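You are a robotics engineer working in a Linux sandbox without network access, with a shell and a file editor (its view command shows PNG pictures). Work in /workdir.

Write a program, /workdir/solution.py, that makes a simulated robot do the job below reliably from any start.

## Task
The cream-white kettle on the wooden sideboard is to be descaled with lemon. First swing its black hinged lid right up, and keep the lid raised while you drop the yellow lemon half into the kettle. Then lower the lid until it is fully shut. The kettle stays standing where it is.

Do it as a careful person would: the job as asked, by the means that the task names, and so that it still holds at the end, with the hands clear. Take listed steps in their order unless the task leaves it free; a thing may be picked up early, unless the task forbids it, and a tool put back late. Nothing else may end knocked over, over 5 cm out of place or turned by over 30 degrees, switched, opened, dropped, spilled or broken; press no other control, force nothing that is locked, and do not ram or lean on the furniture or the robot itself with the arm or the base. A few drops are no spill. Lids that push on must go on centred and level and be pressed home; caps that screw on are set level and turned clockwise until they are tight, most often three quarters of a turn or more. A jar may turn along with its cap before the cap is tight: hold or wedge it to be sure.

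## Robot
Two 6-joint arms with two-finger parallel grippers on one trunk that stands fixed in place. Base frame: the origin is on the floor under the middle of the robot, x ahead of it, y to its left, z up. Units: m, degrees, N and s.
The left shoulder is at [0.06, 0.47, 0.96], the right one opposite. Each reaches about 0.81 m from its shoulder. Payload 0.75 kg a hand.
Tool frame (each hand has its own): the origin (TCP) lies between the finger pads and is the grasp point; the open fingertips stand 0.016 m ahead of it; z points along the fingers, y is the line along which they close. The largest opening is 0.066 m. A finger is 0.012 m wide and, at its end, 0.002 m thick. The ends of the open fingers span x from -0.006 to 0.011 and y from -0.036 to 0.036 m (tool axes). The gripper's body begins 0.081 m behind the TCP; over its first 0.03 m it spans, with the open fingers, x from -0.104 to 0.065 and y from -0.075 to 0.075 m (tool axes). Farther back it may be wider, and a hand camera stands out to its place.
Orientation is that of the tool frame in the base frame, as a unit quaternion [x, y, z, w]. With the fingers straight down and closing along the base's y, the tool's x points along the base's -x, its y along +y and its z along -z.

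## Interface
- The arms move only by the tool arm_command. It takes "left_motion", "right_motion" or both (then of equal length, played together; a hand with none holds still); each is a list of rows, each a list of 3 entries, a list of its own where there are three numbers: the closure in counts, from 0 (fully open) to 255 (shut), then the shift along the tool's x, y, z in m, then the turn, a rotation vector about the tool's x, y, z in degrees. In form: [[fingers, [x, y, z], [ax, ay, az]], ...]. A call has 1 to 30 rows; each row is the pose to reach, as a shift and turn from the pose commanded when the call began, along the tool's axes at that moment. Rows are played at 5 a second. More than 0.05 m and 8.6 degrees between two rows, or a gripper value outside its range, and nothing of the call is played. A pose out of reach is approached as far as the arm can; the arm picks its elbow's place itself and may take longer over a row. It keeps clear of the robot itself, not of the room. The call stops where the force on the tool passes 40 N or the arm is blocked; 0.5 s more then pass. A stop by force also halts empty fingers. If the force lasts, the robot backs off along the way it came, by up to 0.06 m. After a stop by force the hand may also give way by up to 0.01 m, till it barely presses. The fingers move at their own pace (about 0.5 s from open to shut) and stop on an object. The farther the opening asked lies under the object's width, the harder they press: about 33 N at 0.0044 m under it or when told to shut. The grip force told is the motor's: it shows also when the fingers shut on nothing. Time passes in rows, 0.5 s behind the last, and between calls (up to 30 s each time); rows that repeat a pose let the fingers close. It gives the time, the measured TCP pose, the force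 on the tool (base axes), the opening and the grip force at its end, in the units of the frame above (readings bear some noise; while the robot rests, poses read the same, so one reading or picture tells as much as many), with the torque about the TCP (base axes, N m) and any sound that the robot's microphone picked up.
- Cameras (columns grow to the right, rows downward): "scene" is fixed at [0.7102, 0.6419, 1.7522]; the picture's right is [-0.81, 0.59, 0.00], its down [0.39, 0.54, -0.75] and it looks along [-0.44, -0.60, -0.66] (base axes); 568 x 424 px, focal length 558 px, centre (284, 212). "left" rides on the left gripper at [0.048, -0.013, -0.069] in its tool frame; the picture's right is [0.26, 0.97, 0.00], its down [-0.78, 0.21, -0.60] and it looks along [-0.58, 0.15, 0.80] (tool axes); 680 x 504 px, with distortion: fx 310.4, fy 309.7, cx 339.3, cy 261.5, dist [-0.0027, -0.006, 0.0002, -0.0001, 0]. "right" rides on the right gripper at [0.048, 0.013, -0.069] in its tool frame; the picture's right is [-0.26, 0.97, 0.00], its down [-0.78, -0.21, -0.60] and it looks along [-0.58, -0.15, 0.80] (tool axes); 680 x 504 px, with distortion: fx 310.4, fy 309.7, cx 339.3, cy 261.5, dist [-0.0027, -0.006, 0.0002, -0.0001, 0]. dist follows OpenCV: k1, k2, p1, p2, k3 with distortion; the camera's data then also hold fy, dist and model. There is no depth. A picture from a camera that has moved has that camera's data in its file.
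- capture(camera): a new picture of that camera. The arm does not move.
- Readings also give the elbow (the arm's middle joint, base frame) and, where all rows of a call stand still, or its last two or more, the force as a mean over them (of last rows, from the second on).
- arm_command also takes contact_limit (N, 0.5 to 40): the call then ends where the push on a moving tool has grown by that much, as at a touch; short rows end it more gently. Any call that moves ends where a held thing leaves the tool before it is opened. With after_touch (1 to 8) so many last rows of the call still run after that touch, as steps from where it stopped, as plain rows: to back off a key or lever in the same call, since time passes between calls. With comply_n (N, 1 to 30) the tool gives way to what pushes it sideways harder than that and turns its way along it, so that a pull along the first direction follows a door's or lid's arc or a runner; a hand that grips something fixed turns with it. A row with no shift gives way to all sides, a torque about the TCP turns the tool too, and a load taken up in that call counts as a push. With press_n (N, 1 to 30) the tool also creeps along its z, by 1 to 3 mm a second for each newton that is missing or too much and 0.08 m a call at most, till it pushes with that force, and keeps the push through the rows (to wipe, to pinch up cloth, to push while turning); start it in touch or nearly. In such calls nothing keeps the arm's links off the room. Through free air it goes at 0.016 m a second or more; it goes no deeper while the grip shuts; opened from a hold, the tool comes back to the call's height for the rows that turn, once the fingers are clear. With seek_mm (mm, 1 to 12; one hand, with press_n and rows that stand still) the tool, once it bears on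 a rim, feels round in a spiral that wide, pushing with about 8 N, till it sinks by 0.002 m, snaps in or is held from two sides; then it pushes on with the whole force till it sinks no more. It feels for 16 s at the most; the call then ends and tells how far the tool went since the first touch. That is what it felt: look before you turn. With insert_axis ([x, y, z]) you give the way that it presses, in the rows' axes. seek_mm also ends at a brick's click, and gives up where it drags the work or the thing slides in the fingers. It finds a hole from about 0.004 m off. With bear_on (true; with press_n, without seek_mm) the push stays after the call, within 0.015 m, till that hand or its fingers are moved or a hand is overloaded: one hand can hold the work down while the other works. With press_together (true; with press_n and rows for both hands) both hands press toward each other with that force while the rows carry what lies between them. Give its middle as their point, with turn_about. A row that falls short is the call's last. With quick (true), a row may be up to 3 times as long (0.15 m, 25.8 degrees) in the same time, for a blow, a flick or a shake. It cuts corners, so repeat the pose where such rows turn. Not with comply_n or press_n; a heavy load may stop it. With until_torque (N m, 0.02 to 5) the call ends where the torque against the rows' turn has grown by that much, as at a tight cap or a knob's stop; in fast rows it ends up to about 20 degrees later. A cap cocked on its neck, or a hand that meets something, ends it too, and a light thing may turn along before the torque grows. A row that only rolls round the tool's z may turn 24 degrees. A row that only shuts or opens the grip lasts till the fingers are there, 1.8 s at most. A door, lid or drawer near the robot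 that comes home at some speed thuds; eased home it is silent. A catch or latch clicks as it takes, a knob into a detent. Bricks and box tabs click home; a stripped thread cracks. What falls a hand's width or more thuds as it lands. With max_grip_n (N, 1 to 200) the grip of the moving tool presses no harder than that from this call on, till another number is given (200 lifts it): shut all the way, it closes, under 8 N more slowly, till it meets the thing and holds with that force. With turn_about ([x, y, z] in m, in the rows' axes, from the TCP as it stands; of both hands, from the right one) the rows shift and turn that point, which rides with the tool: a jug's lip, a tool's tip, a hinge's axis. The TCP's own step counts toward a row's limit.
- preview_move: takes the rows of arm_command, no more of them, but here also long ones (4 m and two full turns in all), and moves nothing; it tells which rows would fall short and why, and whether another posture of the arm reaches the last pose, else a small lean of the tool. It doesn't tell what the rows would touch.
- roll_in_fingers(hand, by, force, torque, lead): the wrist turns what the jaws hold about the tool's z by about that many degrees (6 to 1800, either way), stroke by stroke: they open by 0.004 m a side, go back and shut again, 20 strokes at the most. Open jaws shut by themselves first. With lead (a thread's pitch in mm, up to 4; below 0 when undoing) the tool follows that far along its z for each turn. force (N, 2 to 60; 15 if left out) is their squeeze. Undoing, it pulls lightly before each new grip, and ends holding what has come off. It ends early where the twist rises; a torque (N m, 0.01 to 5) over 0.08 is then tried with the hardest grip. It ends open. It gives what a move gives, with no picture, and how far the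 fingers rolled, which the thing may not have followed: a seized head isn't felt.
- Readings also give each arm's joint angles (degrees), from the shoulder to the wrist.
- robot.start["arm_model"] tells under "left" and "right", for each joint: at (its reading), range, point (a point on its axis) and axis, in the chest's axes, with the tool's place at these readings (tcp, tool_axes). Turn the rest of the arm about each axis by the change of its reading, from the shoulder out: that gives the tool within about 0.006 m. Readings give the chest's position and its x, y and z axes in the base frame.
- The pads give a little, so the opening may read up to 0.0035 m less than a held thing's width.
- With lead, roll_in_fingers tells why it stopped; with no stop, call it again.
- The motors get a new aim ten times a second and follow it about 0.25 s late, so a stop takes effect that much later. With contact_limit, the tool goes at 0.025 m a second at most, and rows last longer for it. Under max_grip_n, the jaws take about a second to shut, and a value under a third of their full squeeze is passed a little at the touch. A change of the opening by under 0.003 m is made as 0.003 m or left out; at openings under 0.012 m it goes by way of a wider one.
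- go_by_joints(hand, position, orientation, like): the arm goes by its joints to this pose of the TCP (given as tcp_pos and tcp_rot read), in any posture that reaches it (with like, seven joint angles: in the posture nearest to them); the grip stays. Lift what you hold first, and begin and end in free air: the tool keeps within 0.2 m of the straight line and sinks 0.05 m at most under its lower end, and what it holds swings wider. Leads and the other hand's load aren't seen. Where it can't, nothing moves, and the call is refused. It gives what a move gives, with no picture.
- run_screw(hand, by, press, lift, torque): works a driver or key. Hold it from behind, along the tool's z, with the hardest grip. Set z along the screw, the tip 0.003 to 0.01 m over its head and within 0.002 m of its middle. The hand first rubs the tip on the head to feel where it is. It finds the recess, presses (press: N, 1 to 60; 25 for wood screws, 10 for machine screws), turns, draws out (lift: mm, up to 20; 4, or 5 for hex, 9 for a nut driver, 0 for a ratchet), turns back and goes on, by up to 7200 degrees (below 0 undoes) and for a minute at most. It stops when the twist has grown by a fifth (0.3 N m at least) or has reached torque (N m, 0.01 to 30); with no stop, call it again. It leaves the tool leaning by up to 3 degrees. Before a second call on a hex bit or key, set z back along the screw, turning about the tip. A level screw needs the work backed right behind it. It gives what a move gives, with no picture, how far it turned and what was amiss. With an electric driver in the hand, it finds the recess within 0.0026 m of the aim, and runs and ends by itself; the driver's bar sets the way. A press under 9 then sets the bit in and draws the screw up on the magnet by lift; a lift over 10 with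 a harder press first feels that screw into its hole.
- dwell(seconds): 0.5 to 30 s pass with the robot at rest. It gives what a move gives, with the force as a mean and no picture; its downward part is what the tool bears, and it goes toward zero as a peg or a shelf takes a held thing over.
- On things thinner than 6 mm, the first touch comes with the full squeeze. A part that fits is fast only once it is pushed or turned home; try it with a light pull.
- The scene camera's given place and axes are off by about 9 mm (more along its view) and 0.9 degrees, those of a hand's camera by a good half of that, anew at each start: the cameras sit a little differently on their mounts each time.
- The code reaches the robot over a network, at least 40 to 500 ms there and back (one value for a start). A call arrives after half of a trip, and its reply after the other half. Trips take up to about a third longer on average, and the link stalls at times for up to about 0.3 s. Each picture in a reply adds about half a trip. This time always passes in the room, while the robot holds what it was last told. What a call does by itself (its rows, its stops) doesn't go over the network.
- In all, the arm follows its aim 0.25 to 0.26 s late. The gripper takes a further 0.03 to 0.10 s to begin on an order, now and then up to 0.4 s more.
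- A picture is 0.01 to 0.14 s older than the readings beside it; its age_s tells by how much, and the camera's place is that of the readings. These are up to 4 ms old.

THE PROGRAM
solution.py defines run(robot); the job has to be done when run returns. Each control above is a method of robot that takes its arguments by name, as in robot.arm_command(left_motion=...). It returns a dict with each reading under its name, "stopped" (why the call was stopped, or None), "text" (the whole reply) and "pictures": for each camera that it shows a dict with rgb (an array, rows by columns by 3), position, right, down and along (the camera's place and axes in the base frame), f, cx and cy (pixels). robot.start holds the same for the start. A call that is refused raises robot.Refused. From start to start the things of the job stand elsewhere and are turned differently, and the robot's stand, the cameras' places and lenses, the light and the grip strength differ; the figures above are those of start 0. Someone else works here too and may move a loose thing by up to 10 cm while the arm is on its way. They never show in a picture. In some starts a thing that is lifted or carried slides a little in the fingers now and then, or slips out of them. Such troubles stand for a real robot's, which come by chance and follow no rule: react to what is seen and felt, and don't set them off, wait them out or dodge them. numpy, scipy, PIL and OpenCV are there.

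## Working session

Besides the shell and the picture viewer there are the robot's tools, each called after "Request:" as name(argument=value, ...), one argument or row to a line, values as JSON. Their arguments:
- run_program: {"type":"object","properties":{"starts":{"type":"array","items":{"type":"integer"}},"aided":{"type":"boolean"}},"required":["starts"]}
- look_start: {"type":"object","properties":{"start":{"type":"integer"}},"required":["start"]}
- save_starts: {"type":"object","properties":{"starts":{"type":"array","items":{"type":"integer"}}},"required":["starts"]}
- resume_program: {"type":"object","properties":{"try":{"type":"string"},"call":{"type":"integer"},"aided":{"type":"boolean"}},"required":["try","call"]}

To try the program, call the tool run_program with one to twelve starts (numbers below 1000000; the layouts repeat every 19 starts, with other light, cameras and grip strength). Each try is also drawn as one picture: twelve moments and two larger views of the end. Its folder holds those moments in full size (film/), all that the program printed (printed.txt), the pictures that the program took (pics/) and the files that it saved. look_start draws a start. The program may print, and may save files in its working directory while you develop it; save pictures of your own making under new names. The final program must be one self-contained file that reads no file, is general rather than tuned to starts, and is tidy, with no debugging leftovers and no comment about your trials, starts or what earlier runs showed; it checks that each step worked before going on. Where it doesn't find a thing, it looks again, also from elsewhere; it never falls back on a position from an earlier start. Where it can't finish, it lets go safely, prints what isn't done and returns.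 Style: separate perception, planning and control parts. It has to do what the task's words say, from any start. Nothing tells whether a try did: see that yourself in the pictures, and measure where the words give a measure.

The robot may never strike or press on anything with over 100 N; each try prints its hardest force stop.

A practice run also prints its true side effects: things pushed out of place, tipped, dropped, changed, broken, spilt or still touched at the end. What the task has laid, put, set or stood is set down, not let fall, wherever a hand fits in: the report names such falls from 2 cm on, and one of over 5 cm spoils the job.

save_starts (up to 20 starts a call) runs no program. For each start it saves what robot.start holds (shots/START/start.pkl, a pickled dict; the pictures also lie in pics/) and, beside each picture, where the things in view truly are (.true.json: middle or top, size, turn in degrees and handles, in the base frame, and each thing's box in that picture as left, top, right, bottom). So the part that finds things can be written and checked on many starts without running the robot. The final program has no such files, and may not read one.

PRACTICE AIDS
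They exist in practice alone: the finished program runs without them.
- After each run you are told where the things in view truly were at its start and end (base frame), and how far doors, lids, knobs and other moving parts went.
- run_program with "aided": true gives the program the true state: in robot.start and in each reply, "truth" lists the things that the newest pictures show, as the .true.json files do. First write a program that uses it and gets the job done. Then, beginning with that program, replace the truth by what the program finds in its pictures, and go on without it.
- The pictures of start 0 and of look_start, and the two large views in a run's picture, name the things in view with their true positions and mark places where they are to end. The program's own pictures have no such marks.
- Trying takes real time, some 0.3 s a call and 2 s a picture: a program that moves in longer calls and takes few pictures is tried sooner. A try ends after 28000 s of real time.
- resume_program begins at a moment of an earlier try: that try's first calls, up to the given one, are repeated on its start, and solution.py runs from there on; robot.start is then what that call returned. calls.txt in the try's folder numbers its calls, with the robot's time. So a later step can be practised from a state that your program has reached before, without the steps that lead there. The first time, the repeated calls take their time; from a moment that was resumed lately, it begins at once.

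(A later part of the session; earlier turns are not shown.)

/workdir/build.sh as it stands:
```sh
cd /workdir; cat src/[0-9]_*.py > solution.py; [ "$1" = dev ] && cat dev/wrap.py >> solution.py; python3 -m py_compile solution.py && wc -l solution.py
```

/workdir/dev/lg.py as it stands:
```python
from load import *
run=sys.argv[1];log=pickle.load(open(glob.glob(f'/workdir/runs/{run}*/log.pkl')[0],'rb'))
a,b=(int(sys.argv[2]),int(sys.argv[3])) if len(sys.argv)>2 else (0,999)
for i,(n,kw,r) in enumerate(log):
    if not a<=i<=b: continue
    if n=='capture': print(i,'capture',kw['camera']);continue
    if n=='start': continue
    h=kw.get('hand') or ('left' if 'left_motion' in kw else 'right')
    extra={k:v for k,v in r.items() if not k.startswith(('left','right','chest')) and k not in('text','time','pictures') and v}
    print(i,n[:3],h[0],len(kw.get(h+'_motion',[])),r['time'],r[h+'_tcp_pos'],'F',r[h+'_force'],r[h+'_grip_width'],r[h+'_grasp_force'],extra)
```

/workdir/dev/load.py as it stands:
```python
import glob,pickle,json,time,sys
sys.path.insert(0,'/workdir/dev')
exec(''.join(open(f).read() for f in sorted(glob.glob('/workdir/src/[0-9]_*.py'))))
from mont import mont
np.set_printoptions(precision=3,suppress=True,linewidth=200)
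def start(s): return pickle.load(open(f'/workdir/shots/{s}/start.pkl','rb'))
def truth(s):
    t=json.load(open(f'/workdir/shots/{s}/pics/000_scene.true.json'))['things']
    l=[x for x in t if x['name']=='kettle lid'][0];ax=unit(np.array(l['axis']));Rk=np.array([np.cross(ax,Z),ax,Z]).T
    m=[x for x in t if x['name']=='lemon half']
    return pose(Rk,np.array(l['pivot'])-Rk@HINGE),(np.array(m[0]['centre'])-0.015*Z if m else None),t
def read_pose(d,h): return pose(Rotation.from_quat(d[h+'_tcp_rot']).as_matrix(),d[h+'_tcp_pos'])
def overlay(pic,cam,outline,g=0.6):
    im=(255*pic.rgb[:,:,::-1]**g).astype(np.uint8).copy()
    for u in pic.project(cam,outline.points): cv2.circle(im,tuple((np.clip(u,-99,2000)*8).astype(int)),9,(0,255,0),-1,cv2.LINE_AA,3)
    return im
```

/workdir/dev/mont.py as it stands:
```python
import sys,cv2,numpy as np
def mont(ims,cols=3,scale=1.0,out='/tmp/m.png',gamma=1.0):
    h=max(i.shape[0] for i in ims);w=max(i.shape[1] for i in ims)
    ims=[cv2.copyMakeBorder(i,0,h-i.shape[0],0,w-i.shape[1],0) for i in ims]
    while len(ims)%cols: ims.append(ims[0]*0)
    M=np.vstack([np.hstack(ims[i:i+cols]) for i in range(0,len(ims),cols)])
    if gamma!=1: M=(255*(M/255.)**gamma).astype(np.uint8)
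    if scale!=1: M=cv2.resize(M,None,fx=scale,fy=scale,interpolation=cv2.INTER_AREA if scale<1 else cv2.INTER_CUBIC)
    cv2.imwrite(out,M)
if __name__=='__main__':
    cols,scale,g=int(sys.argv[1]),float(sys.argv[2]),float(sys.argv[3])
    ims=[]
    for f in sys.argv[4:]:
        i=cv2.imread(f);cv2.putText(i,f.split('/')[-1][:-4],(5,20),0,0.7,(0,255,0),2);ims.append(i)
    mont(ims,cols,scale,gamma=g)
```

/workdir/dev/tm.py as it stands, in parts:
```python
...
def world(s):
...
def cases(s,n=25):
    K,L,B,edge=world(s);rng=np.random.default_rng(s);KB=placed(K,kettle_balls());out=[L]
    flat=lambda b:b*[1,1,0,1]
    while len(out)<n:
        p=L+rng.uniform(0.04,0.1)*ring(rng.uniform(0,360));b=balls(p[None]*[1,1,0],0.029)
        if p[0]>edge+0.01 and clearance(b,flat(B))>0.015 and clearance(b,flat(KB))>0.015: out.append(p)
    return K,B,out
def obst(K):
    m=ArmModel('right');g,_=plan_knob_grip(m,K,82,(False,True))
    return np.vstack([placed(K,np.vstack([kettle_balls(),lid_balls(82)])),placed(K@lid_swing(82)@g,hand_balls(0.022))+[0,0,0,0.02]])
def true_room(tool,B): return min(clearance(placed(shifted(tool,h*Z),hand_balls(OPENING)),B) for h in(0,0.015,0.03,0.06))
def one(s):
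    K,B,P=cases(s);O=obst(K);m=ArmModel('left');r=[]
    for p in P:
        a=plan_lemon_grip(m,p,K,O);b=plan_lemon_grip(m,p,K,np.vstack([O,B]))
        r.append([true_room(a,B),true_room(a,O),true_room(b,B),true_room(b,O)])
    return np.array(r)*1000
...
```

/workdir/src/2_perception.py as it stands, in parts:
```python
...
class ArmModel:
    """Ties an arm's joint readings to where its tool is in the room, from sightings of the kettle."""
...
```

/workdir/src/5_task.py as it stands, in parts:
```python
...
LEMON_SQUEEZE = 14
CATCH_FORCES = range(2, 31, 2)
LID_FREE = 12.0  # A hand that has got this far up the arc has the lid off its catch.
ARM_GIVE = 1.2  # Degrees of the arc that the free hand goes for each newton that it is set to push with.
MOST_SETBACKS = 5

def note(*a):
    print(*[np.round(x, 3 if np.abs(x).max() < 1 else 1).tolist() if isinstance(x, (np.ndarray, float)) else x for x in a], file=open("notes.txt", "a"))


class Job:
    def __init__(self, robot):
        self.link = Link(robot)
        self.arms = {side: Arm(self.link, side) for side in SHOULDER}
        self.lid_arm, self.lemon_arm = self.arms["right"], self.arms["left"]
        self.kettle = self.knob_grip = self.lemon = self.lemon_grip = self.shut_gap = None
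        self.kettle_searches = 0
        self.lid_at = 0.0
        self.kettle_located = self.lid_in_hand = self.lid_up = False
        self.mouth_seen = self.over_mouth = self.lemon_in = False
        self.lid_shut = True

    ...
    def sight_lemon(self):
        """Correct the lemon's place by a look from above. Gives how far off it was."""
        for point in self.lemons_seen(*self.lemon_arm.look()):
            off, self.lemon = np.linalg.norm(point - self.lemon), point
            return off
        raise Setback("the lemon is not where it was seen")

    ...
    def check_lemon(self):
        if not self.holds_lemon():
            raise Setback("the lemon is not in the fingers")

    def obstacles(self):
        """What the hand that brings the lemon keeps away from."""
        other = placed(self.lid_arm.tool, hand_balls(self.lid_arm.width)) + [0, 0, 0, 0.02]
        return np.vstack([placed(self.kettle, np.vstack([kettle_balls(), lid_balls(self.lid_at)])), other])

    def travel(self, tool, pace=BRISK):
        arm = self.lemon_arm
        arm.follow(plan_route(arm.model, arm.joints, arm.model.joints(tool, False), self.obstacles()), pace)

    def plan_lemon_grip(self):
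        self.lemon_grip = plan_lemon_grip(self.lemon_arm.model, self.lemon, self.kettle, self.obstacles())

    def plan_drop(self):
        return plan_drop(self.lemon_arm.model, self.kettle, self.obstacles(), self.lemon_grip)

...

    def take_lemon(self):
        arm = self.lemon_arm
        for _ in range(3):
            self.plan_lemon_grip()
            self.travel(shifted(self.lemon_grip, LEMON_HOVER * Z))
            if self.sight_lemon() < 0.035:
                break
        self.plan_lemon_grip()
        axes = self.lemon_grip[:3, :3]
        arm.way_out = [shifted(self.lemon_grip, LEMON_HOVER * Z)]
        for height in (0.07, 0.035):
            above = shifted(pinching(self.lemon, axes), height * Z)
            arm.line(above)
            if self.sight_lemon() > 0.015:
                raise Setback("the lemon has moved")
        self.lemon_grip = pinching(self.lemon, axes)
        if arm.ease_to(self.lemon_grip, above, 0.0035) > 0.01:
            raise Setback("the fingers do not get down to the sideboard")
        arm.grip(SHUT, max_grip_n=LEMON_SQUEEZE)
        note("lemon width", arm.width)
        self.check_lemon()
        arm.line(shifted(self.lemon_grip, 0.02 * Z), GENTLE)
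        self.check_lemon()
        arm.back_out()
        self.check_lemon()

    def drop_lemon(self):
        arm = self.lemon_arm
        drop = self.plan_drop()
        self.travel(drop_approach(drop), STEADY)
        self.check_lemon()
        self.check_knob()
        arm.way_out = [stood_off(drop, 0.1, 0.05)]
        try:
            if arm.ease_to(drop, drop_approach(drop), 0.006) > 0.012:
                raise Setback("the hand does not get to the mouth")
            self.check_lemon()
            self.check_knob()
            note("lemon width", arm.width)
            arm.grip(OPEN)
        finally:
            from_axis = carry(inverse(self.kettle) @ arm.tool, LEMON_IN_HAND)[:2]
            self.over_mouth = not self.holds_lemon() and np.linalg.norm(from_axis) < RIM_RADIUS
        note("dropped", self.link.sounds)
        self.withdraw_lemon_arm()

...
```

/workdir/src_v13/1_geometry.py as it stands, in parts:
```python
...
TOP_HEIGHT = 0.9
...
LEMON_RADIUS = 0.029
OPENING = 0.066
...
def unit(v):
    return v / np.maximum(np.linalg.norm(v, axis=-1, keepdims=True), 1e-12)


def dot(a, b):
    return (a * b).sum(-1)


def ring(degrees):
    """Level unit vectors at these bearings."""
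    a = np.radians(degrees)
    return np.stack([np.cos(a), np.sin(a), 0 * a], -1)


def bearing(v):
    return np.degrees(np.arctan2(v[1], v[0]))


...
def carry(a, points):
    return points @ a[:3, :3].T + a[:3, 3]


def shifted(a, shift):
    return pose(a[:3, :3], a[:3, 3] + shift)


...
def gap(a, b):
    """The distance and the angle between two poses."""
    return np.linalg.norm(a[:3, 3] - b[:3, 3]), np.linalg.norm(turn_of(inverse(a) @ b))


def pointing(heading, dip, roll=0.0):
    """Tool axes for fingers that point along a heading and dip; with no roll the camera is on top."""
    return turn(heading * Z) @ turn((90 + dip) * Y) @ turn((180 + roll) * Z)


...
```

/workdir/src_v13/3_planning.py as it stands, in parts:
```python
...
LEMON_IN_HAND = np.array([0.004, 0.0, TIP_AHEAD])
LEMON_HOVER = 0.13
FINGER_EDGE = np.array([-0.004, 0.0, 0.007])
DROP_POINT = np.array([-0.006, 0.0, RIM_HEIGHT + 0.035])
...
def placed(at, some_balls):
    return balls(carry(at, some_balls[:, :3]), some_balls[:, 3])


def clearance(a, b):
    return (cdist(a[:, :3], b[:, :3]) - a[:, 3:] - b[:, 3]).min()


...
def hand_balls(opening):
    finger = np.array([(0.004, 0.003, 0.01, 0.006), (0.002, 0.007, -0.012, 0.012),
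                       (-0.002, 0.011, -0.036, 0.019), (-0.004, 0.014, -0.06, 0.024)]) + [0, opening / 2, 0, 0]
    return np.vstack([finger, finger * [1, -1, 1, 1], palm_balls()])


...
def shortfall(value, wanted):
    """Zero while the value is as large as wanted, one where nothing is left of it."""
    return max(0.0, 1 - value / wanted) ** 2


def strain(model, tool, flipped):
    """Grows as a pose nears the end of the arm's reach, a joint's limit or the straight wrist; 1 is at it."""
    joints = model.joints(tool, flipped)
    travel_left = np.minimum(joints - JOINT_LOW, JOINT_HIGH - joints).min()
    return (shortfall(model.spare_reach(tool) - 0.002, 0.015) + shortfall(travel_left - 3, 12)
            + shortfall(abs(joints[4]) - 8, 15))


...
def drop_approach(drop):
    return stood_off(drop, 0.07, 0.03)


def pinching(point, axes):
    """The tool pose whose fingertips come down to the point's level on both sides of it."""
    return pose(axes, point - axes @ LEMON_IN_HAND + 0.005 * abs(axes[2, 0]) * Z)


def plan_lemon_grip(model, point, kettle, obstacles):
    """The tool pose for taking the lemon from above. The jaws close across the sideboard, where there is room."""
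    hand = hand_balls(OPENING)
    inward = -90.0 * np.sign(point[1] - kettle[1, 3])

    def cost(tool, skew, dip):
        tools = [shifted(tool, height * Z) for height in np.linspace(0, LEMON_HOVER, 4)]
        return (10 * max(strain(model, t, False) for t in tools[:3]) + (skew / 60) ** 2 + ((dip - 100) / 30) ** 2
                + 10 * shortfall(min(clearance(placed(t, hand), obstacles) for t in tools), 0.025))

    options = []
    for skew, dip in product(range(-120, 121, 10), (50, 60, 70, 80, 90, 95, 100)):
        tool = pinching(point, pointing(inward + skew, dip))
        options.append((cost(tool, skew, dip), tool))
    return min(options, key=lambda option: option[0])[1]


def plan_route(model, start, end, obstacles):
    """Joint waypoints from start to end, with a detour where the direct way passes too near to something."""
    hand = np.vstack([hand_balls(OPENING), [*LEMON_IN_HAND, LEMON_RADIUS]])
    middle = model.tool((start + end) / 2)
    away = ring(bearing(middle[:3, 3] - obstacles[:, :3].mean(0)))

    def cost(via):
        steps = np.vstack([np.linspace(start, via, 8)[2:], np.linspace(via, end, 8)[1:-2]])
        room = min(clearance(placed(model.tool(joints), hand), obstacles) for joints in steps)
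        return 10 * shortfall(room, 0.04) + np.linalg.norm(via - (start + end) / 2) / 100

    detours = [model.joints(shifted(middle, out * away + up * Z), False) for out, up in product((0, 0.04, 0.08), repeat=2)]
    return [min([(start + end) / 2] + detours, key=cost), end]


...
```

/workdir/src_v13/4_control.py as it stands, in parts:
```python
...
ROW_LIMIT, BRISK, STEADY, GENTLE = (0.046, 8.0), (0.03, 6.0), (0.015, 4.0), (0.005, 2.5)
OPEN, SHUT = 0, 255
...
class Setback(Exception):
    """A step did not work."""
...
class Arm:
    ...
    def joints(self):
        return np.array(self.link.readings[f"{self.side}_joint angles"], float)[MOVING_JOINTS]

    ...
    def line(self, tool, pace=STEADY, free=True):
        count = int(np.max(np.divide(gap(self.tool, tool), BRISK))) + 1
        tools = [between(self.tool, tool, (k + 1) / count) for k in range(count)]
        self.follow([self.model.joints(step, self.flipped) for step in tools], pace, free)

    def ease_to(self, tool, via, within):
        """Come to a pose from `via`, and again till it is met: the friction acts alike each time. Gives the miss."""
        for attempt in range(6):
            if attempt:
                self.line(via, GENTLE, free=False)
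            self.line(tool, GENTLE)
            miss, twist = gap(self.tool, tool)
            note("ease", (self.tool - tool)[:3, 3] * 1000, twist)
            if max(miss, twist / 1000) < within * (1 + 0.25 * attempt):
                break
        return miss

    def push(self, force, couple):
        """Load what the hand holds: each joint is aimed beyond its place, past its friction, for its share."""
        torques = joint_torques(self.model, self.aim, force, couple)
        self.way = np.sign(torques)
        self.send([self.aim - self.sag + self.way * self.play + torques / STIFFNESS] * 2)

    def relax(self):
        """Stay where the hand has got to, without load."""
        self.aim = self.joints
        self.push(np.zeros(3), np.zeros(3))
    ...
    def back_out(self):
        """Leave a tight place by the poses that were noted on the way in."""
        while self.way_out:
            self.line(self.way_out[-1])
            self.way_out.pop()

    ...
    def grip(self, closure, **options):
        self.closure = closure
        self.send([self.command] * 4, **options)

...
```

```bash
cd /workdir && python3 dev/lg.py 025_start304 76 116 | cut -c1-200 | grep -v capture; grep -n "^catch -\|^lid\|^sight right\|^grip\|^knob" runs/025_start228/notes.txt | tail -32; cat runs/025_start305/notes.txt | cut -c1-140
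```

```text
77 arm l 9 151.7 [0.4316, 0.158, 0.9198] F [2.7, -3.0, 6.7] 0.0656 0.0 {}
78 arm l 4 153.5 [0.432, 0.1584, 0.9185] F [-6.7, 6.7, 0.9] 0.0537 11.7 {}
79 arm l 6 155.5 [0.4308, 0.1599, 0.9361] F [-1.3, 0.5, -9.0] 0.0534 12.7 {}
80 arm l 9 157.5 [0.4311, 0.1592, 0.9988] F [6.7, -6.8, 5.1] 0.0255 0.0 {'stopped': 'stopped in row 5 (left hand): the held thing left the tool; the commanded pose is now the measured one', 'stopped i
81 arm l 5 159.1 [0.4305, 0.1595, 1.0519] F [-20.4, 19.0, -13.0] 0.0 0.2 {}
82 arm l 4 161.9 [0.4298, 0.1599, 1.0534] F [-14.9, 14.7, -11.2] 0.0656 0.0 {}
83 arm l 17 165.9 [0.2244, 0.4185, 1.2554] F [4.7, -5.2, 12.2] 0.0656 0.0 {}
84 arm l 20 170.6 [0.2187, 0.3934, 1.2394] F [-4.4, 3.3, -15.1] 0.0656 0.1 {}
85 arm l 8 172.8 [0.307, 0.4667, 1.1498] F [0.1, -1.1, 5.7] 0.0656 0.1 {}
87 arm l 17 177.1 [0.4394, 0.1606, 1.0474] F [-18.3, 15.6, -8.8] 0.0656 0.0 {}
89 arm l 7 179.4 [0.4292, 0.1584, 0.9886] F [20.7, -19.0, 5.1] 0.0656 0.1 {}
91 arm l 5 181.3 [0.4287, 0.1589, 0.9525] F [4.4, -3.0, 6.0] 0.0656 0.1 {}
93 arm l 9 184.0 [0.4296, 0.1589, 0.9215] F [-0.1, -0.2, 5.9] 0.0656 0.0 {}
94 arm l 4 186.0 [0.43, 0.159, 0.9197] F [-8.1, 6.3, 0.8] 0.0534 12.0 {}
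95 arm l 6 187.8 [0.4322, 0.158, 0.9404] F [0.3, 0.3, -10.0] 0.0534 11.5 {}
96 arm l 9 189.8 [0.4305, 0.1576, 1.0004] F [2.2, -2.8, 1.3] 0.0187 0.0 {'stopped': 'stopped in row 5 (left hand): the held thing left the tool; the commanded pose is now the measured one', 'stopped i
97 arm l 4 191.6 [0.4304, 0.158, 1.0002] F [-9.5, 9.2, -5.4] 0.066 0.0 {}
98 arm l 5 193.3 [0.43, 0.1594, 1.0507] F [-20.7, 18.2, -11.6] 0.066 0.0 {}
99 arm l 18 197.5 [0.215, 0.4206, 1.2475] F [6.7, -1.7, 11.3] 0.066 0.0 {}
100 arm l 20 202.1 [0.2191, 0.3938, 1.2382] F [-6.4, 1.8, -13.5] 0.066 0.0 {}
101 arm l 9 204.5 [0.3082, 0.4661, 1.1493] F [0.7, -0.8, 8.5] 0.066 0.0 {}
103 arm l 16 208.6 [0.4405, 0.1578, 1.0483] F [-21.0, 19.3, -12.7] 0.066 0.0 {}
105 arm l 7 211.1 [0.431, 0.1578, 0.9868] F [19.5, -17.2, 4.4] 0.066 0.0 {}
107 arm l 5 212.9 [0.4317, 0.158, 0.9514] F [4.3, -5.0, 6.7] 0.066 0.1 {}
109 arm l 9 215.7 [0.4336, 0.1586, 0.9231] F [3.0, -2.9, 6.2] 0.066 0.1 {}
110 arm l 4 217.7 [0.4339, 0.1589, 0.9226] F [3.5, -2.9, 9.3] 0.0527 13.1 {}
111 arm l 5 219.3 [0.4302, 0.1573, 0.9408] F [-1.9, 1.4, -8.8] 0.0527 12.7 {}
112 arm l 9 221.7 [0.4323, 0.1588, 1.0477] F [-20.0, 18.7, -12.5] 0.0527 12.8 {}
113 arm l 20 226.5 [0.424, 0.0708, 1.1539] F [2.3, -1.0, 7.0] 0.0527 12.5 {}
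114 arm l 4 227.9 [0.4349, 0.0554, 1.1565] F [2.1, -0.6, 6.1] 0.0527 12.4 {}
115 arm l 19 232.3 [0.4757, -0.004, 1.1287] F [-11.2, 11.8, -4.6] 0.0527 12.5 {}
116 arm l 4 233.9 [0.4758, -0.0042, 1.1289] F [-7.3, 8.1, -1.4] 0.0656 0.2 {'heard': 'thud'}
6:sight right 0.84 72 [-0.608, -0.425, 0.897] 0.41
7:sight right 0.86 49 [-0.5, 1.0, 1.1] 0.664
10:knob 0.022 [-0.019, 0.254, 0.274]
24:lid 5.4 6.6 0.022 [-0.1, 0.2, -0.4] [-0.2, 0.0, -1.7] 17
25:sight right 0.79 45 [-0.1, 3.6, -0.2] 4.6
26:sight right 0.35 20 [-1.8, 4.6, -2.1] 2.4
27:sight right 0.49 20 [-2.6, 3.6, 2.8] 1.8
28:grip 116.0 6.0 [-0.0, 0.8, -1.6, -0.5, -0.9, -2.2] 82.0
29:sight right 0.78 46 [-0.5, 4.8, 2.8] 1.5
31:knob 0.023 [0.739, -0.153, -0.087]
32:lid 22.7 22.7 0.023 [-0.5, 1.4, -0.4] [-0.1, -0.2, 0.1] 8
33:lid 42.4 42.6 0.023 [-0.3, 1.4, 0.3] [-0.1, 0.0, -0.1] 31
34:lid 62.2 63.2 0.022 [-0.6, 2.1, -0.1] [0.1, 0.0, -0.8] 28
35:lid 82.0 83.2 0.022 [-0.3, 1.8, 0.7] [0.0, -0.2, -1.0] 31
48:lid 62.2 62.5 0.022 [-0.4, 1.9, 0.2] [0.3, -0.2, -1.2] 17
49:lid 42.4 42.1 0.022 [-0.8, 2.4, -0.2] [0.3, 0.3, -0.6] 30
50:lid 22.7 21.2 0.022 [-0.4, 1.2, -0.0] [0.4, 0.6, -0.2] 35
51:lid 2.9 2.7 0.022 [-0.2, 0.8, 0.5] [0.2, 0.4, 0.5] 8
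52:catch -2 2.0 0.022 [-0.0, 1.0, 0.0] [0.0, 1.0, -1.0] [-9.0, -7.0, 3.0] 
53:catch -4 1.8 0.022 [-0.0, 1.0, 0.0] [0.0, 1.0, -2.0] [-1.0, -3.0, 6.0] 
54:catch -6 2.0 0.022 [-0.0, 1.0, 0.0] [0.0, 0.0, -5.0] [-15.0, -10.0, 4.0] 
55:catch -8 1.7 0.022 [-0.0, 2.0, 0.0] [0.0, 0.0, -5.0] [-6.0, -4.0, 9.0] 
56:catch -10 1.3 0.022 [-0.0, 2.0, 0.0] [0.0, 1.0, -5.0] [5.0, 1.0, 14.0] 
57:catch -12 1.6 0.022 [-0.0, 1.0, 0.0] [0.0, 0.0, -5.0] [15.0, 8.0, 19.0] 
58:catch -14 1.2 0.022 [-0.0, 1.0, 0.0] [0.0, 1.0, -5.0] [-13.0, -7.0, 10.0] 
59:catch -16 1.6 0.022 [-0.0, 1.0, 0.0] [0.0, 0.0, -5.0] [-6.0, -3.0, 15.0] 
60:catch -18 1.6 0.022 [-0.0, 1.0, 0.0] [0.0, 0.0, -5.0] [1.0, 1.0, 19.0] 
61:catch -20 1.1 0.022 [-1.0, 2.0, -0.0] [-0.0, 1.0, -5.0] [12.0, 8.0, 25.0] 
62:catch -22 0.9 0.022 [-1.0, 2.0, -0.0] [-0.0, 1.0, -5.0] [-5.0, 2.0, 21.0] 
63:catch -24 -0.1 0.022 [-0.0, 2.0, 1.0] [0.0, 1.0, -5.0] [-18.0, -6.0, 19.0] 
64:catch -26 -0.2 0.022 [-0.0, 2.0, 0.0] [-0.0, 1.0, -5.0] [17.0, 12.0, 31.0] 
66:sight right 0.87 156 [2.3, -2.5, -1.3] 0.367
kettle [0.433, -0.071] -1.0 0.855
lemons [0.365, 0.104, 0.91, 0.957]
twist -2.3 0.887 141
sight right 0.89 146 [-20.9, 5.8, -5.8] 4.3
grip 80.0 12.0 True [0.0, 0.7, 0.5, 0.0, 0.0, 2.0] 1.5
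sight right 0.84 76 [1.2, -6.1, -3.8] 1.5
sight right 0.86 57 [0.014, 0.855, 0.106] 0.728
ease [-0.3, -0.0, -1.6] 0.386
ease [0.522, -0.096, 0.599] 0.41
knob 0.023 [-0.459, -0.133, -0.481]
sight left 0.77 62 [10.7, -1.8, -9.9] 3.9
sight left 0.64 34 [1.0, 2.3, 0.1] 0.605
ease [2.0, 0.5, -1.5] 0.229
spout [1.4, 0.3, -7.6]
catch 2 0.3 0.023 [-0.0, 0.0, -1.0] [0.0, 0.0, 4.0] [-4.0, -4.0, -10.0] [-0.0, -0.0, 0.0]
catch 4 0.5 0.022 [-0.0, -0.0, -1.0] [0.0, -0.0, 6.0] [-10.0, -5.0, -12.0] [-0.0, -0.0, 0.0]
catch 6 1.1 0.022 [-0.0, -0.0, -0.0] [0.0, 0.0, 8.0] [1.0, -1.0, -8.0] [-0.0, -0.0, 0.0]
catch 8 2.8 0.022 [-0.0, 0.0, -1.0] [-0.0, 1.0, 9.0] [-7.0, -4.0, -8.0] [-0.0, -0.0, 0.0]
catch 10 5.9 0.022 [-0.0, -0.0, -1.0] [-1.0, 1.0, 8.0] [-7.0, -1.0, -12.0] [-0.0, -0.0, -0.0]
catch 12 9.4 0.022 [-0.0, -1.0, -2.0] [-1.0, 2.0, 8.0] [-11.0, -3.0, -12.0] [-1.0, -1.0, -0.0]
catch 14 14.6 0.022 [0.0, -3.0, -4.0] [-1.0, 2.0, 6.0] [-14.0, -4.0, -12.0] [-3.0, -2.0, 0.0]
relaxed 15.1
lid 5.4 3.8 0.022 [-0.1, 0.1, -0.4] [0.7, -0.2, 3.0] 14
sight right 0.87 62 [-0.2, 1.7, 1.2] 0.921
sight right 0.7 64 [0.0, -4.2, -5.2] 1.7
sight right 0.49 50 [-4.6, 0.3, -2.9] 0.716
grip 66.0 6.0 [0.2, 1.1, -0.8, -3.1, -2.6, -0.5] 82.0
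sight right 0.85 56 [2.1, 1.7, 0.7] 1.6
ease [0.109, 0.141, 0.272] 4.2
ease [-0.867, 0.813, -0.277] 0.279
knob 0.023 [-0.0, -0.6, -1.7]
lid 22.7 22.0 0.023 [0.0, -0.1, 0.7] [-0.2, -0.4, 1.2] 18
lid 42.4 42.0 0.023 [-0.1, 0.2, 0.9] [-0.1, -0.2, 0.7] 21
lid 62.2 62.0 0.023 [-0.0, 0.1, 0.9] [-0.3, -0.1, 0.6] 26
lid 82.0 82.6 0.023 [-0.1, 0.2, 1.1] [-0.7, 0.4, -0.9] 35
sight left 0.61 77 [-20.6, -10.6, 7.0] 2.6
lemons [0.366, 0.111, 0.901, 0.956]
lemons [0.364, 0.11, 0.903, 0.906]
lemons [0.363, 0.109, 0.904, 0.853]
ease [0.5, 0.1, 3.6] 0.482
ease [-1.4, -1.3, 0.3] 0.151
lemon width 0.054
ease [1.1, 0.7, -2.6] 0.472
lemon width 0.054
dropped ['thud']
lemons
lemons
lid 62.2 63.1 0.023 [-0.3, 0.7, 1.2] [-0.6, 0.7, -0.2] 24
lid 42.4 42.3 0.023 [0.0, -0.3, 0.9] [-0.6, 0.2, 0.1] 18
lid 22.7 22.8 0.023 [-0.1, 0.1, 0.1] [-0.7, 0.1, -0.0] 15
lid 2.9 2.3 0.023 [-0.0, 0.4, 0.4] [-0.1, -0.5, 0.6] 6
catch -2 1.4 0.023 [0.0, 0.0, 1.0] [-0.0, -1.0, 0.0] [-1.0, 2.0, 7.0] 
catch -4 0.8 0.023 [-0.0, 0.0, 0.0] [-0.0, -1.0, -1.0] [-1.0, 3.0, 9.0] 
catch -6 0.5 0.023 [0.0, -0.0, 1.0] [-0.0, -0.0, -3.0] [0.0, 5.0, 7.0] 
catch -8 -0.7 0.023 [0.0, 0.0, 0.0] [-0.0, -1.0, -4.0] [1.0, 6.0, 8.0] 
catch -10 -2.3 0.023 [0.0, 1.0, 1.0] [0.0, -1.0, -4.0] [2.0, 7.0, 11.0] 
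relaxed -1.9
sight right 0.83 154 [-0.8, -1.0, -1.9] 1.2
ajar -2.5 ['thud', 'click']
```

```bash
cd /workdir && python3 - <<'E'
p='src/3_planning.py';s=open(p).read()
a=s.index('def plan_lemon_grip(');b=s.index('def plan_route(')
s=s[:a]+'''def plan_lemon_grip(model, point, kettle, obstacles, failed=()):
    """The tool pose for taking the lemon from above, unlike those that have failed at this place.

    The jaws close across the sideboard, where there is most room, and the palm stays over low things.
    """
    hand = hand_balls(OPENING)
    inward = -90.0 * np.sign(point[1] - kettle[1, 3])

    def cost(tool, skew, dip):
        tools = [shifted(tool, height * Z) for height in np.linspace(0, LEMON_HOVER, 4)]
        housing = carry(tool, HOUSING)
        overhang = shortfall(housing[2] - TOP_HEIGHT - LOW_THINGS, 0.025) * np.interp(housing[0] - point[0], (-0.1, 0), (0, 1))
        alike = sum(np.exp(-np.sum(np.divide(gap(tool, other), (0.04, 45.0)) ** 2)) for other in failed)
        return (10 * max(strain(model, t, False) for t in tools[:3]) + (skew / 60) ** 2 + ((dip - 100) / 30) ** 2
                + 10 * shortfall(min(clearance(placed(t, hand), obstacles) for t in tools), 0.025)
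                + W[0] * overhang + W[1] * alike)

    options = []
    for skew, dip in product(range(-120, 121, 10), (50, 60, 70, 80, 90, 95, 100)):
        tool = pinching(point, pointing(inward + skew, dip))
        options.append((cost(tool, skew, dip), tool))
    return min(options, key=lambda option: option[0])[1]


'''+s[b:]
s=s.replace("FINGER_EDGE =","W = [2, 6]\nLOW_THINGS = 0.09  # The height of cups and the like.\nHOUSING = np.array([-0.104, 0.0, -0.1])\nFINGER_EDGE =",1)
open(p,'w').write(s)
E
cd dev; cat > tm2.py <<'E'
from tm import *
import load
def one(s):
    K,B,P=cases(s,40);O=obst(K);m=ArmModel('left');r=[]
    for p in P:
        row=[]
        for w in ((0,6),(1.5,6),(1.5,12)):
            load.W[:]=w;failed=[]
            for k in range(5):
                a=plan_lemon_grip(m,p,K,O,failed)
                if min(true_room(a,B),true_room(a,O))>0.001: break
                failed.append(a)
            row.append(len(failed))
        r.append(row)
    return np.array(r)
if __name__=='__main__':
    with Pool(2) as p: R=p.map(one,range(19))
    A=np.vstack(R);print([np.bincount(a) for a in A.T])
E
time python3 tm2.py
```

```text
[array([724,  35,   0,   0,   0,   1]), array([732,  27,   0,   0,   0,   1]), array([732,  28])]
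real	1m49.208s
user	3m25.956s
sys	0m0.112s
```

```bash
cd /workdir && python3 - <<'E'
p='src/3_planning.py';s=open(p).read()
s=s.replace("W = [2, 6]\n","")
s=s.replace("W[0] * overhang + W[1] * alike","1.5 * overhang + 12 * alike")
s=s.replace("""        overhang = shortfall(housing[2] - TOP_HEIGHT - LOW_THINGS, 0.025) * np.interp(housing[0] - point[0], (-0.1, 0), (0, 1))
""","""        over_top = np.interp(housing[0] - point[0], (-0.1, 0), (0, 1))
        overhang = over_top * shortfall(housing[2] - TOP_HEIGHT - LOW_THINGS, 0.025)
""")
s=s.replace("obstacles, failed=()):","obstacles, failed):")
open(p,'w').write(s)
p='src/4_control.py';s=open(p).read()
a=s.index('    def ease_to(');b=s.index('    def push(')
s=s[:a]+'''    def ease_to(self, tool, via, within):
        """Come to a pose from `via`, and again till it is met: the friction acts alike each time. Gives the miss.

        Each try aims further by what the last fell short, so a hand that something holds up soon gives up.
        """
        free_sag, way, beyond = self.sag, unit((tool - via)[:3, 3]), 0.0
        for attempt in range(6):
            if attempt:
                self.line(via, GENTLE, free=False)
            self.line(tool, GENTLE)
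            miss, twist = gap(self.tool, tool)
            beyond += dot((tool - self.tool)[:3, 3], way)
            note("ease", (self.tool - tool)[:3, 3] * 1000, twist)
            if beyond > 0.014:
                self.sag = free_sag
                break
            if max(miss, twist / 1000) < within * (1 + 0.25 * attempt):
                break
        return miss

'''+s[b:]
open(p,'w').write(s)
p='src/5_task.py';s=open(p).read()
s=s.replace("CATCH_FORCES = range(2, 31, 2)","CATCH_FORCES = range(2, 37, 2)")
s=s.replace("        self.kettle_searches = 0\n","        self.kettle_searches, self.failed_grips = 0, []\n")
s=s.replace("""        self.lemon_grip = plan_lemon_grip(self.lemon_arm.model, self.lemon, self.kettle, self.obstacles())""","""        self.lemon_grip = plan_lemon_grip(self.lemon_arm.model, self.lemon, self.kettle, self.obstacles(),
                                          self.failed_grips)""")
a=s.index('    def take_lemon(');b=s.index('    def drop_lemon(')
s=s[:a]+'''    def pinch_lemon(self):
        """Come down on the lemon, looking on the way, and shut the fingers on it."""
        arm, axes = self.lemon_arm, self.lemon_grip[:3, :3]
        for height in (0.07, 0.035):
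            above = shifted(pinching(self.lemon, axes), height * Z)
            arm.line(above)
            if self.sight_lemon() > 0.015:
                raise Setback("the lemon has moved")
        self.lemon_grip = pinching(self.lemon, axes)
        if arm.ease_to(self.lemon_grip, above, 0.0035) > 0.01:
            raise Setback("the fingers do not get down to the sideboard")
        arm.grip(SHUT, max_grip_n=LEMON_SQUEEZE)
        note("lemon width", arm.width)
        self.check_lemon()
        arm.line(shifted(self.lemon_grip, 0.02 * Z), GENTLE)
        self.check_lemon()

    def take_lemon(self):
        arm = self.lemon_arm
        for _ in range(3):
            self.plan_lemon_grip()
            self.travel(shifted(self.lemon_grip, LEMON_HOVER * Z))
            if self.sight_lemon() < 0.035:
                break
        self.plan_lemon_grip()
        note("lemon grip", bearing(self.lemon_grip[:, 0]), np.degrees(np.arcsin(self.lemon_grip[2, 0])))
        arm.way_out = [shifted(self.lemon_grip, LEMON_HOVER * Z)]
        try:
            self.pinch_lemon()
        except Setback:
            self.failed_grips.append(self.lemon_grip)
            raise
        arm.back_out()
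        self.check_lemon()

'''+s[b:]
open(p,'w').write(s)
E
cd dev; sed -i 's/plan_lemon_grip(m,p,K,O);/plan_lemon_grip(m,p,K,O,[]);/' tm.py; cat > tm3.py <<'E'
from tm import *
def one(s):
    K,B,P=cases(s,12);O=obst(K);m=ArmModel('left');r=[];edge=world(s)[3]
    for p in P:
        g=plan_lemon_grip(m,p,K,O,[]);d=plan_drop(m,K,O,g);a=m.joints(shifted(g,LEMON_HOVER*Z),False)
        via,b=plan_route(m,a,m.joints(drop_approach(d),False),O)
        T=[m.tool(q) for q in np.vstack([np.linspace(a,via,8),np.linspace(via,b,8)])]
        L=np.array([carry(t,LEMON_IN_HAND) for t in T]);H=np.vstack([hand_balls(0.053),[*LEMON_IN_HAND,LEMON_RADIUS]])
        r.append([p[0]-edge,L[:,0].min()-edge,L[-1,0]-edge,L[:,2].max()-0.9,min(clearance(placed(t,H),O) for t in T),min(clearance(placed(t,H),B) for t in T)])
    r=np.array(r);return '%d %s min %s'%(s,r[0],r.min(0))
if __name__=='__main__':
    with Pool(2) as p: print('\n'.join(p.map(one,range(19))))
E
python3 tm3.py
```

```text
0 [0.073 0.024 0.082 0.255 0.03  0.153] min [ 0.016 -0.017  0.082  0.255  0.029  0.073]
1 [0.055 0.022 0.083 0.255 0.028 0.145] min [ 0.016 -0.004  0.063  0.255  0.027  0.074]
2 [0.069 0.067 0.095 0.254 0.026 0.108] min [ 0.025 -0.001  0.095  0.254  0.024  0.055]
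3 [0.063 0.063 0.103 0.253 0.026 0.147] min [0.021 0.021 0.103 0.253 0.023 0.08 ]
4 [0.033 0.002 0.082 0.255 0.028 0.154] min [0.033 0.001 0.062 0.255 0.026 0.074]
5 [0.08  0.075 0.116 0.253 0.025 0.141] min [0.017 0.017 0.11  0.253 0.021 0.064]
6 [0.126 0.126 0.151 0.253 0.023 0.076] min [0.043 0.043 0.135 0.253 0.021 0.035]
7 [0.117 0.069 0.081 0.255 0.029 0.113] min [ 0.031 -0.     0.081  0.255  0.024  0.045]
8 [0.12  0.052 0.052 0.254 0.025 0.104] min [0.041 0.04  0.052 0.254 0.025 0.053]
9 [0.106 0.058 0.081 0.256 0.029 0.126] min [ 0.028 -0.014  0.065  0.254  0.013  0.046]
10 [0.128 0.081 0.081 0.255 0.028 0.098] min [0.081 0.064 0.081 0.255 0.01  0.041]
11 [0.029 0.027 0.072 0.253 0.022 0.055] min [0.021 0.016 0.072 0.253 0.021 0.034]
12 [0.104 0.1   0.128 0.253 0.026 0.079] min [0.042 0.042 0.118 0.253 0.022 0.04 ]
13 [0.076 0.071 0.12  0.253 0.025 0.158] min [0.034 0.034 0.115 0.253 0.021 0.079]
14 [0.123 0.082 0.082 0.255 0.028 0.076] min [0.048 0.033 0.082 0.255 0.028 0.041]
15 [0.089 0.044 0.087 0.254 0.028 0.138] min [ 0.036 -0.006  0.087  0.254  0.028  0.083]
16 [0.056 0.027 0.045 0.255 0.029 0.141] min [0.02  0.008 0.04  0.255 0.028 0.068]
17 [0.083 0.083 0.123 0.253 0.026 0.138] min [0.026 0.026 0.123 0.253 0.023 0.06 ]
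18 [0.02  0.014 0.09  0.253 0.026 0.085] min [0.013 0.009 0.09  0.253 0.021 0.044]
```

```bash
cd /workdir && python3 - <<'E'
p='src/3_planning.py';s=open(p).read()
s=s.replace('''    """Joint waypoints from start to end, with a detour where the direct way passes too near to something."""''','''    """Joint waypoints from start to end, with a detour where the direct way passes too near to something.

    The detour leads upward and along the sideboard, never out over its front edge.
    """''')
s=s.replace("    away = ring(bearing(middle[:3, 3] - obstacles[:, :3].mean(0)))\n","    away = np.sign(middle[1, 3] - obstacles[:, 1].mean()) * Y\n")
s=s.replace("""    detours = [model.joints(shifted(middle, out * away + up * Z), False) for out, up in product((0, 0.04, 0.08), repeat=2)]
""","""    detours = [model.joints(shifted(middle, out * away + up * Z), False)
               for out, up in product((0, 0.04, 0.08), repeat=2)]
""")
open(p,'w').write(s)
E
cd dev; python3 tm3.py
```

```text
0 [0.073 0.073 0.082 0.255 0.029 0.153] min [0.016 0.016 0.082 0.255 0.029 0.073]
1 [0.055 0.055 0.083 0.255 0.027 0.145] min [0.016 0.016 0.063 0.255 0.027 0.074]
2 [0.069 0.068 0.095 0.254 0.025 0.108] min [0.025 0.025 0.095 0.254 0.024 0.055]
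3 [0.063 0.063 0.103 0.253 0.026 0.147] min [0.021 0.021 0.103 0.253 0.024 0.08 ]
4 [0.033 0.033 0.082 0.255 0.027 0.154] min [0.033 0.033 0.062 0.255 0.026 0.074]
5 [0.08  0.08  0.116 0.253 0.024 0.141] min [0.017 0.017 0.11  0.253 0.021 0.064]
6 [0.126 0.126 0.151 0.253 0.023 0.076] min [0.043 0.043 0.135 0.253 0.021 0.035]
7 [0.117 0.081 0.081 0.255 0.029 0.113] min [0.031 0.031 0.081 0.255 0.024 0.045]
8 [0.12  0.052 0.052 0.254 0.025 0.104] min [0.041 0.041 0.052 0.254 0.025 0.053]
9 [0.106 0.081 0.081 0.256 0.029 0.126] min [0.028 0.028 0.065 0.254 0.021 0.046]
10 [0.128 0.081 0.081 0.255 0.028 0.098] min [0.081 0.081 0.081 0.255 0.022 0.041]
11 [0.029 0.029 0.072 0.253 0.021 0.055] min [0.021 0.021 0.072 0.253 0.021 0.034]
12 [0.104 0.104 0.128 0.253 0.025 0.079] min [0.042 0.042 0.118 0.253 0.022 0.04 ]
13 [0.076 0.076 0.12  0.253 0.024 0.158] min [0.034 0.034 0.115 0.253 0.021 0.079]
14 [0.123 0.082 0.082 0.255 0.028 0.076] min [0.048 0.048 0.082 0.255 0.027 0.041]
15 [0.089 0.083 0.087 0.254 0.028 0.138] min [0.036 0.036 0.087 0.254 0.028 0.083]
16 [0.056 0.045 0.045 0.255 0.029 0.141] min [0.02  0.02  0.04  0.255 0.027 0.068]
17 [0.083 0.083 0.123 0.253 0.026 0.138] min [0.026 0.026 0.123 0.253 0.024 0.06 ]
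18 [0.02  0.02  0.09  0.253 0.026 0.085] min [0.013 0.013 0.09  0.253 0.021 0.044]
```

```bash
cd /workdir && sed -i 's/MOST_SETBACKS = 5/MOST_SETBACKS = 8/' src/5_task.py && sh build.sh dev
```

```text
1602 solution.py
```

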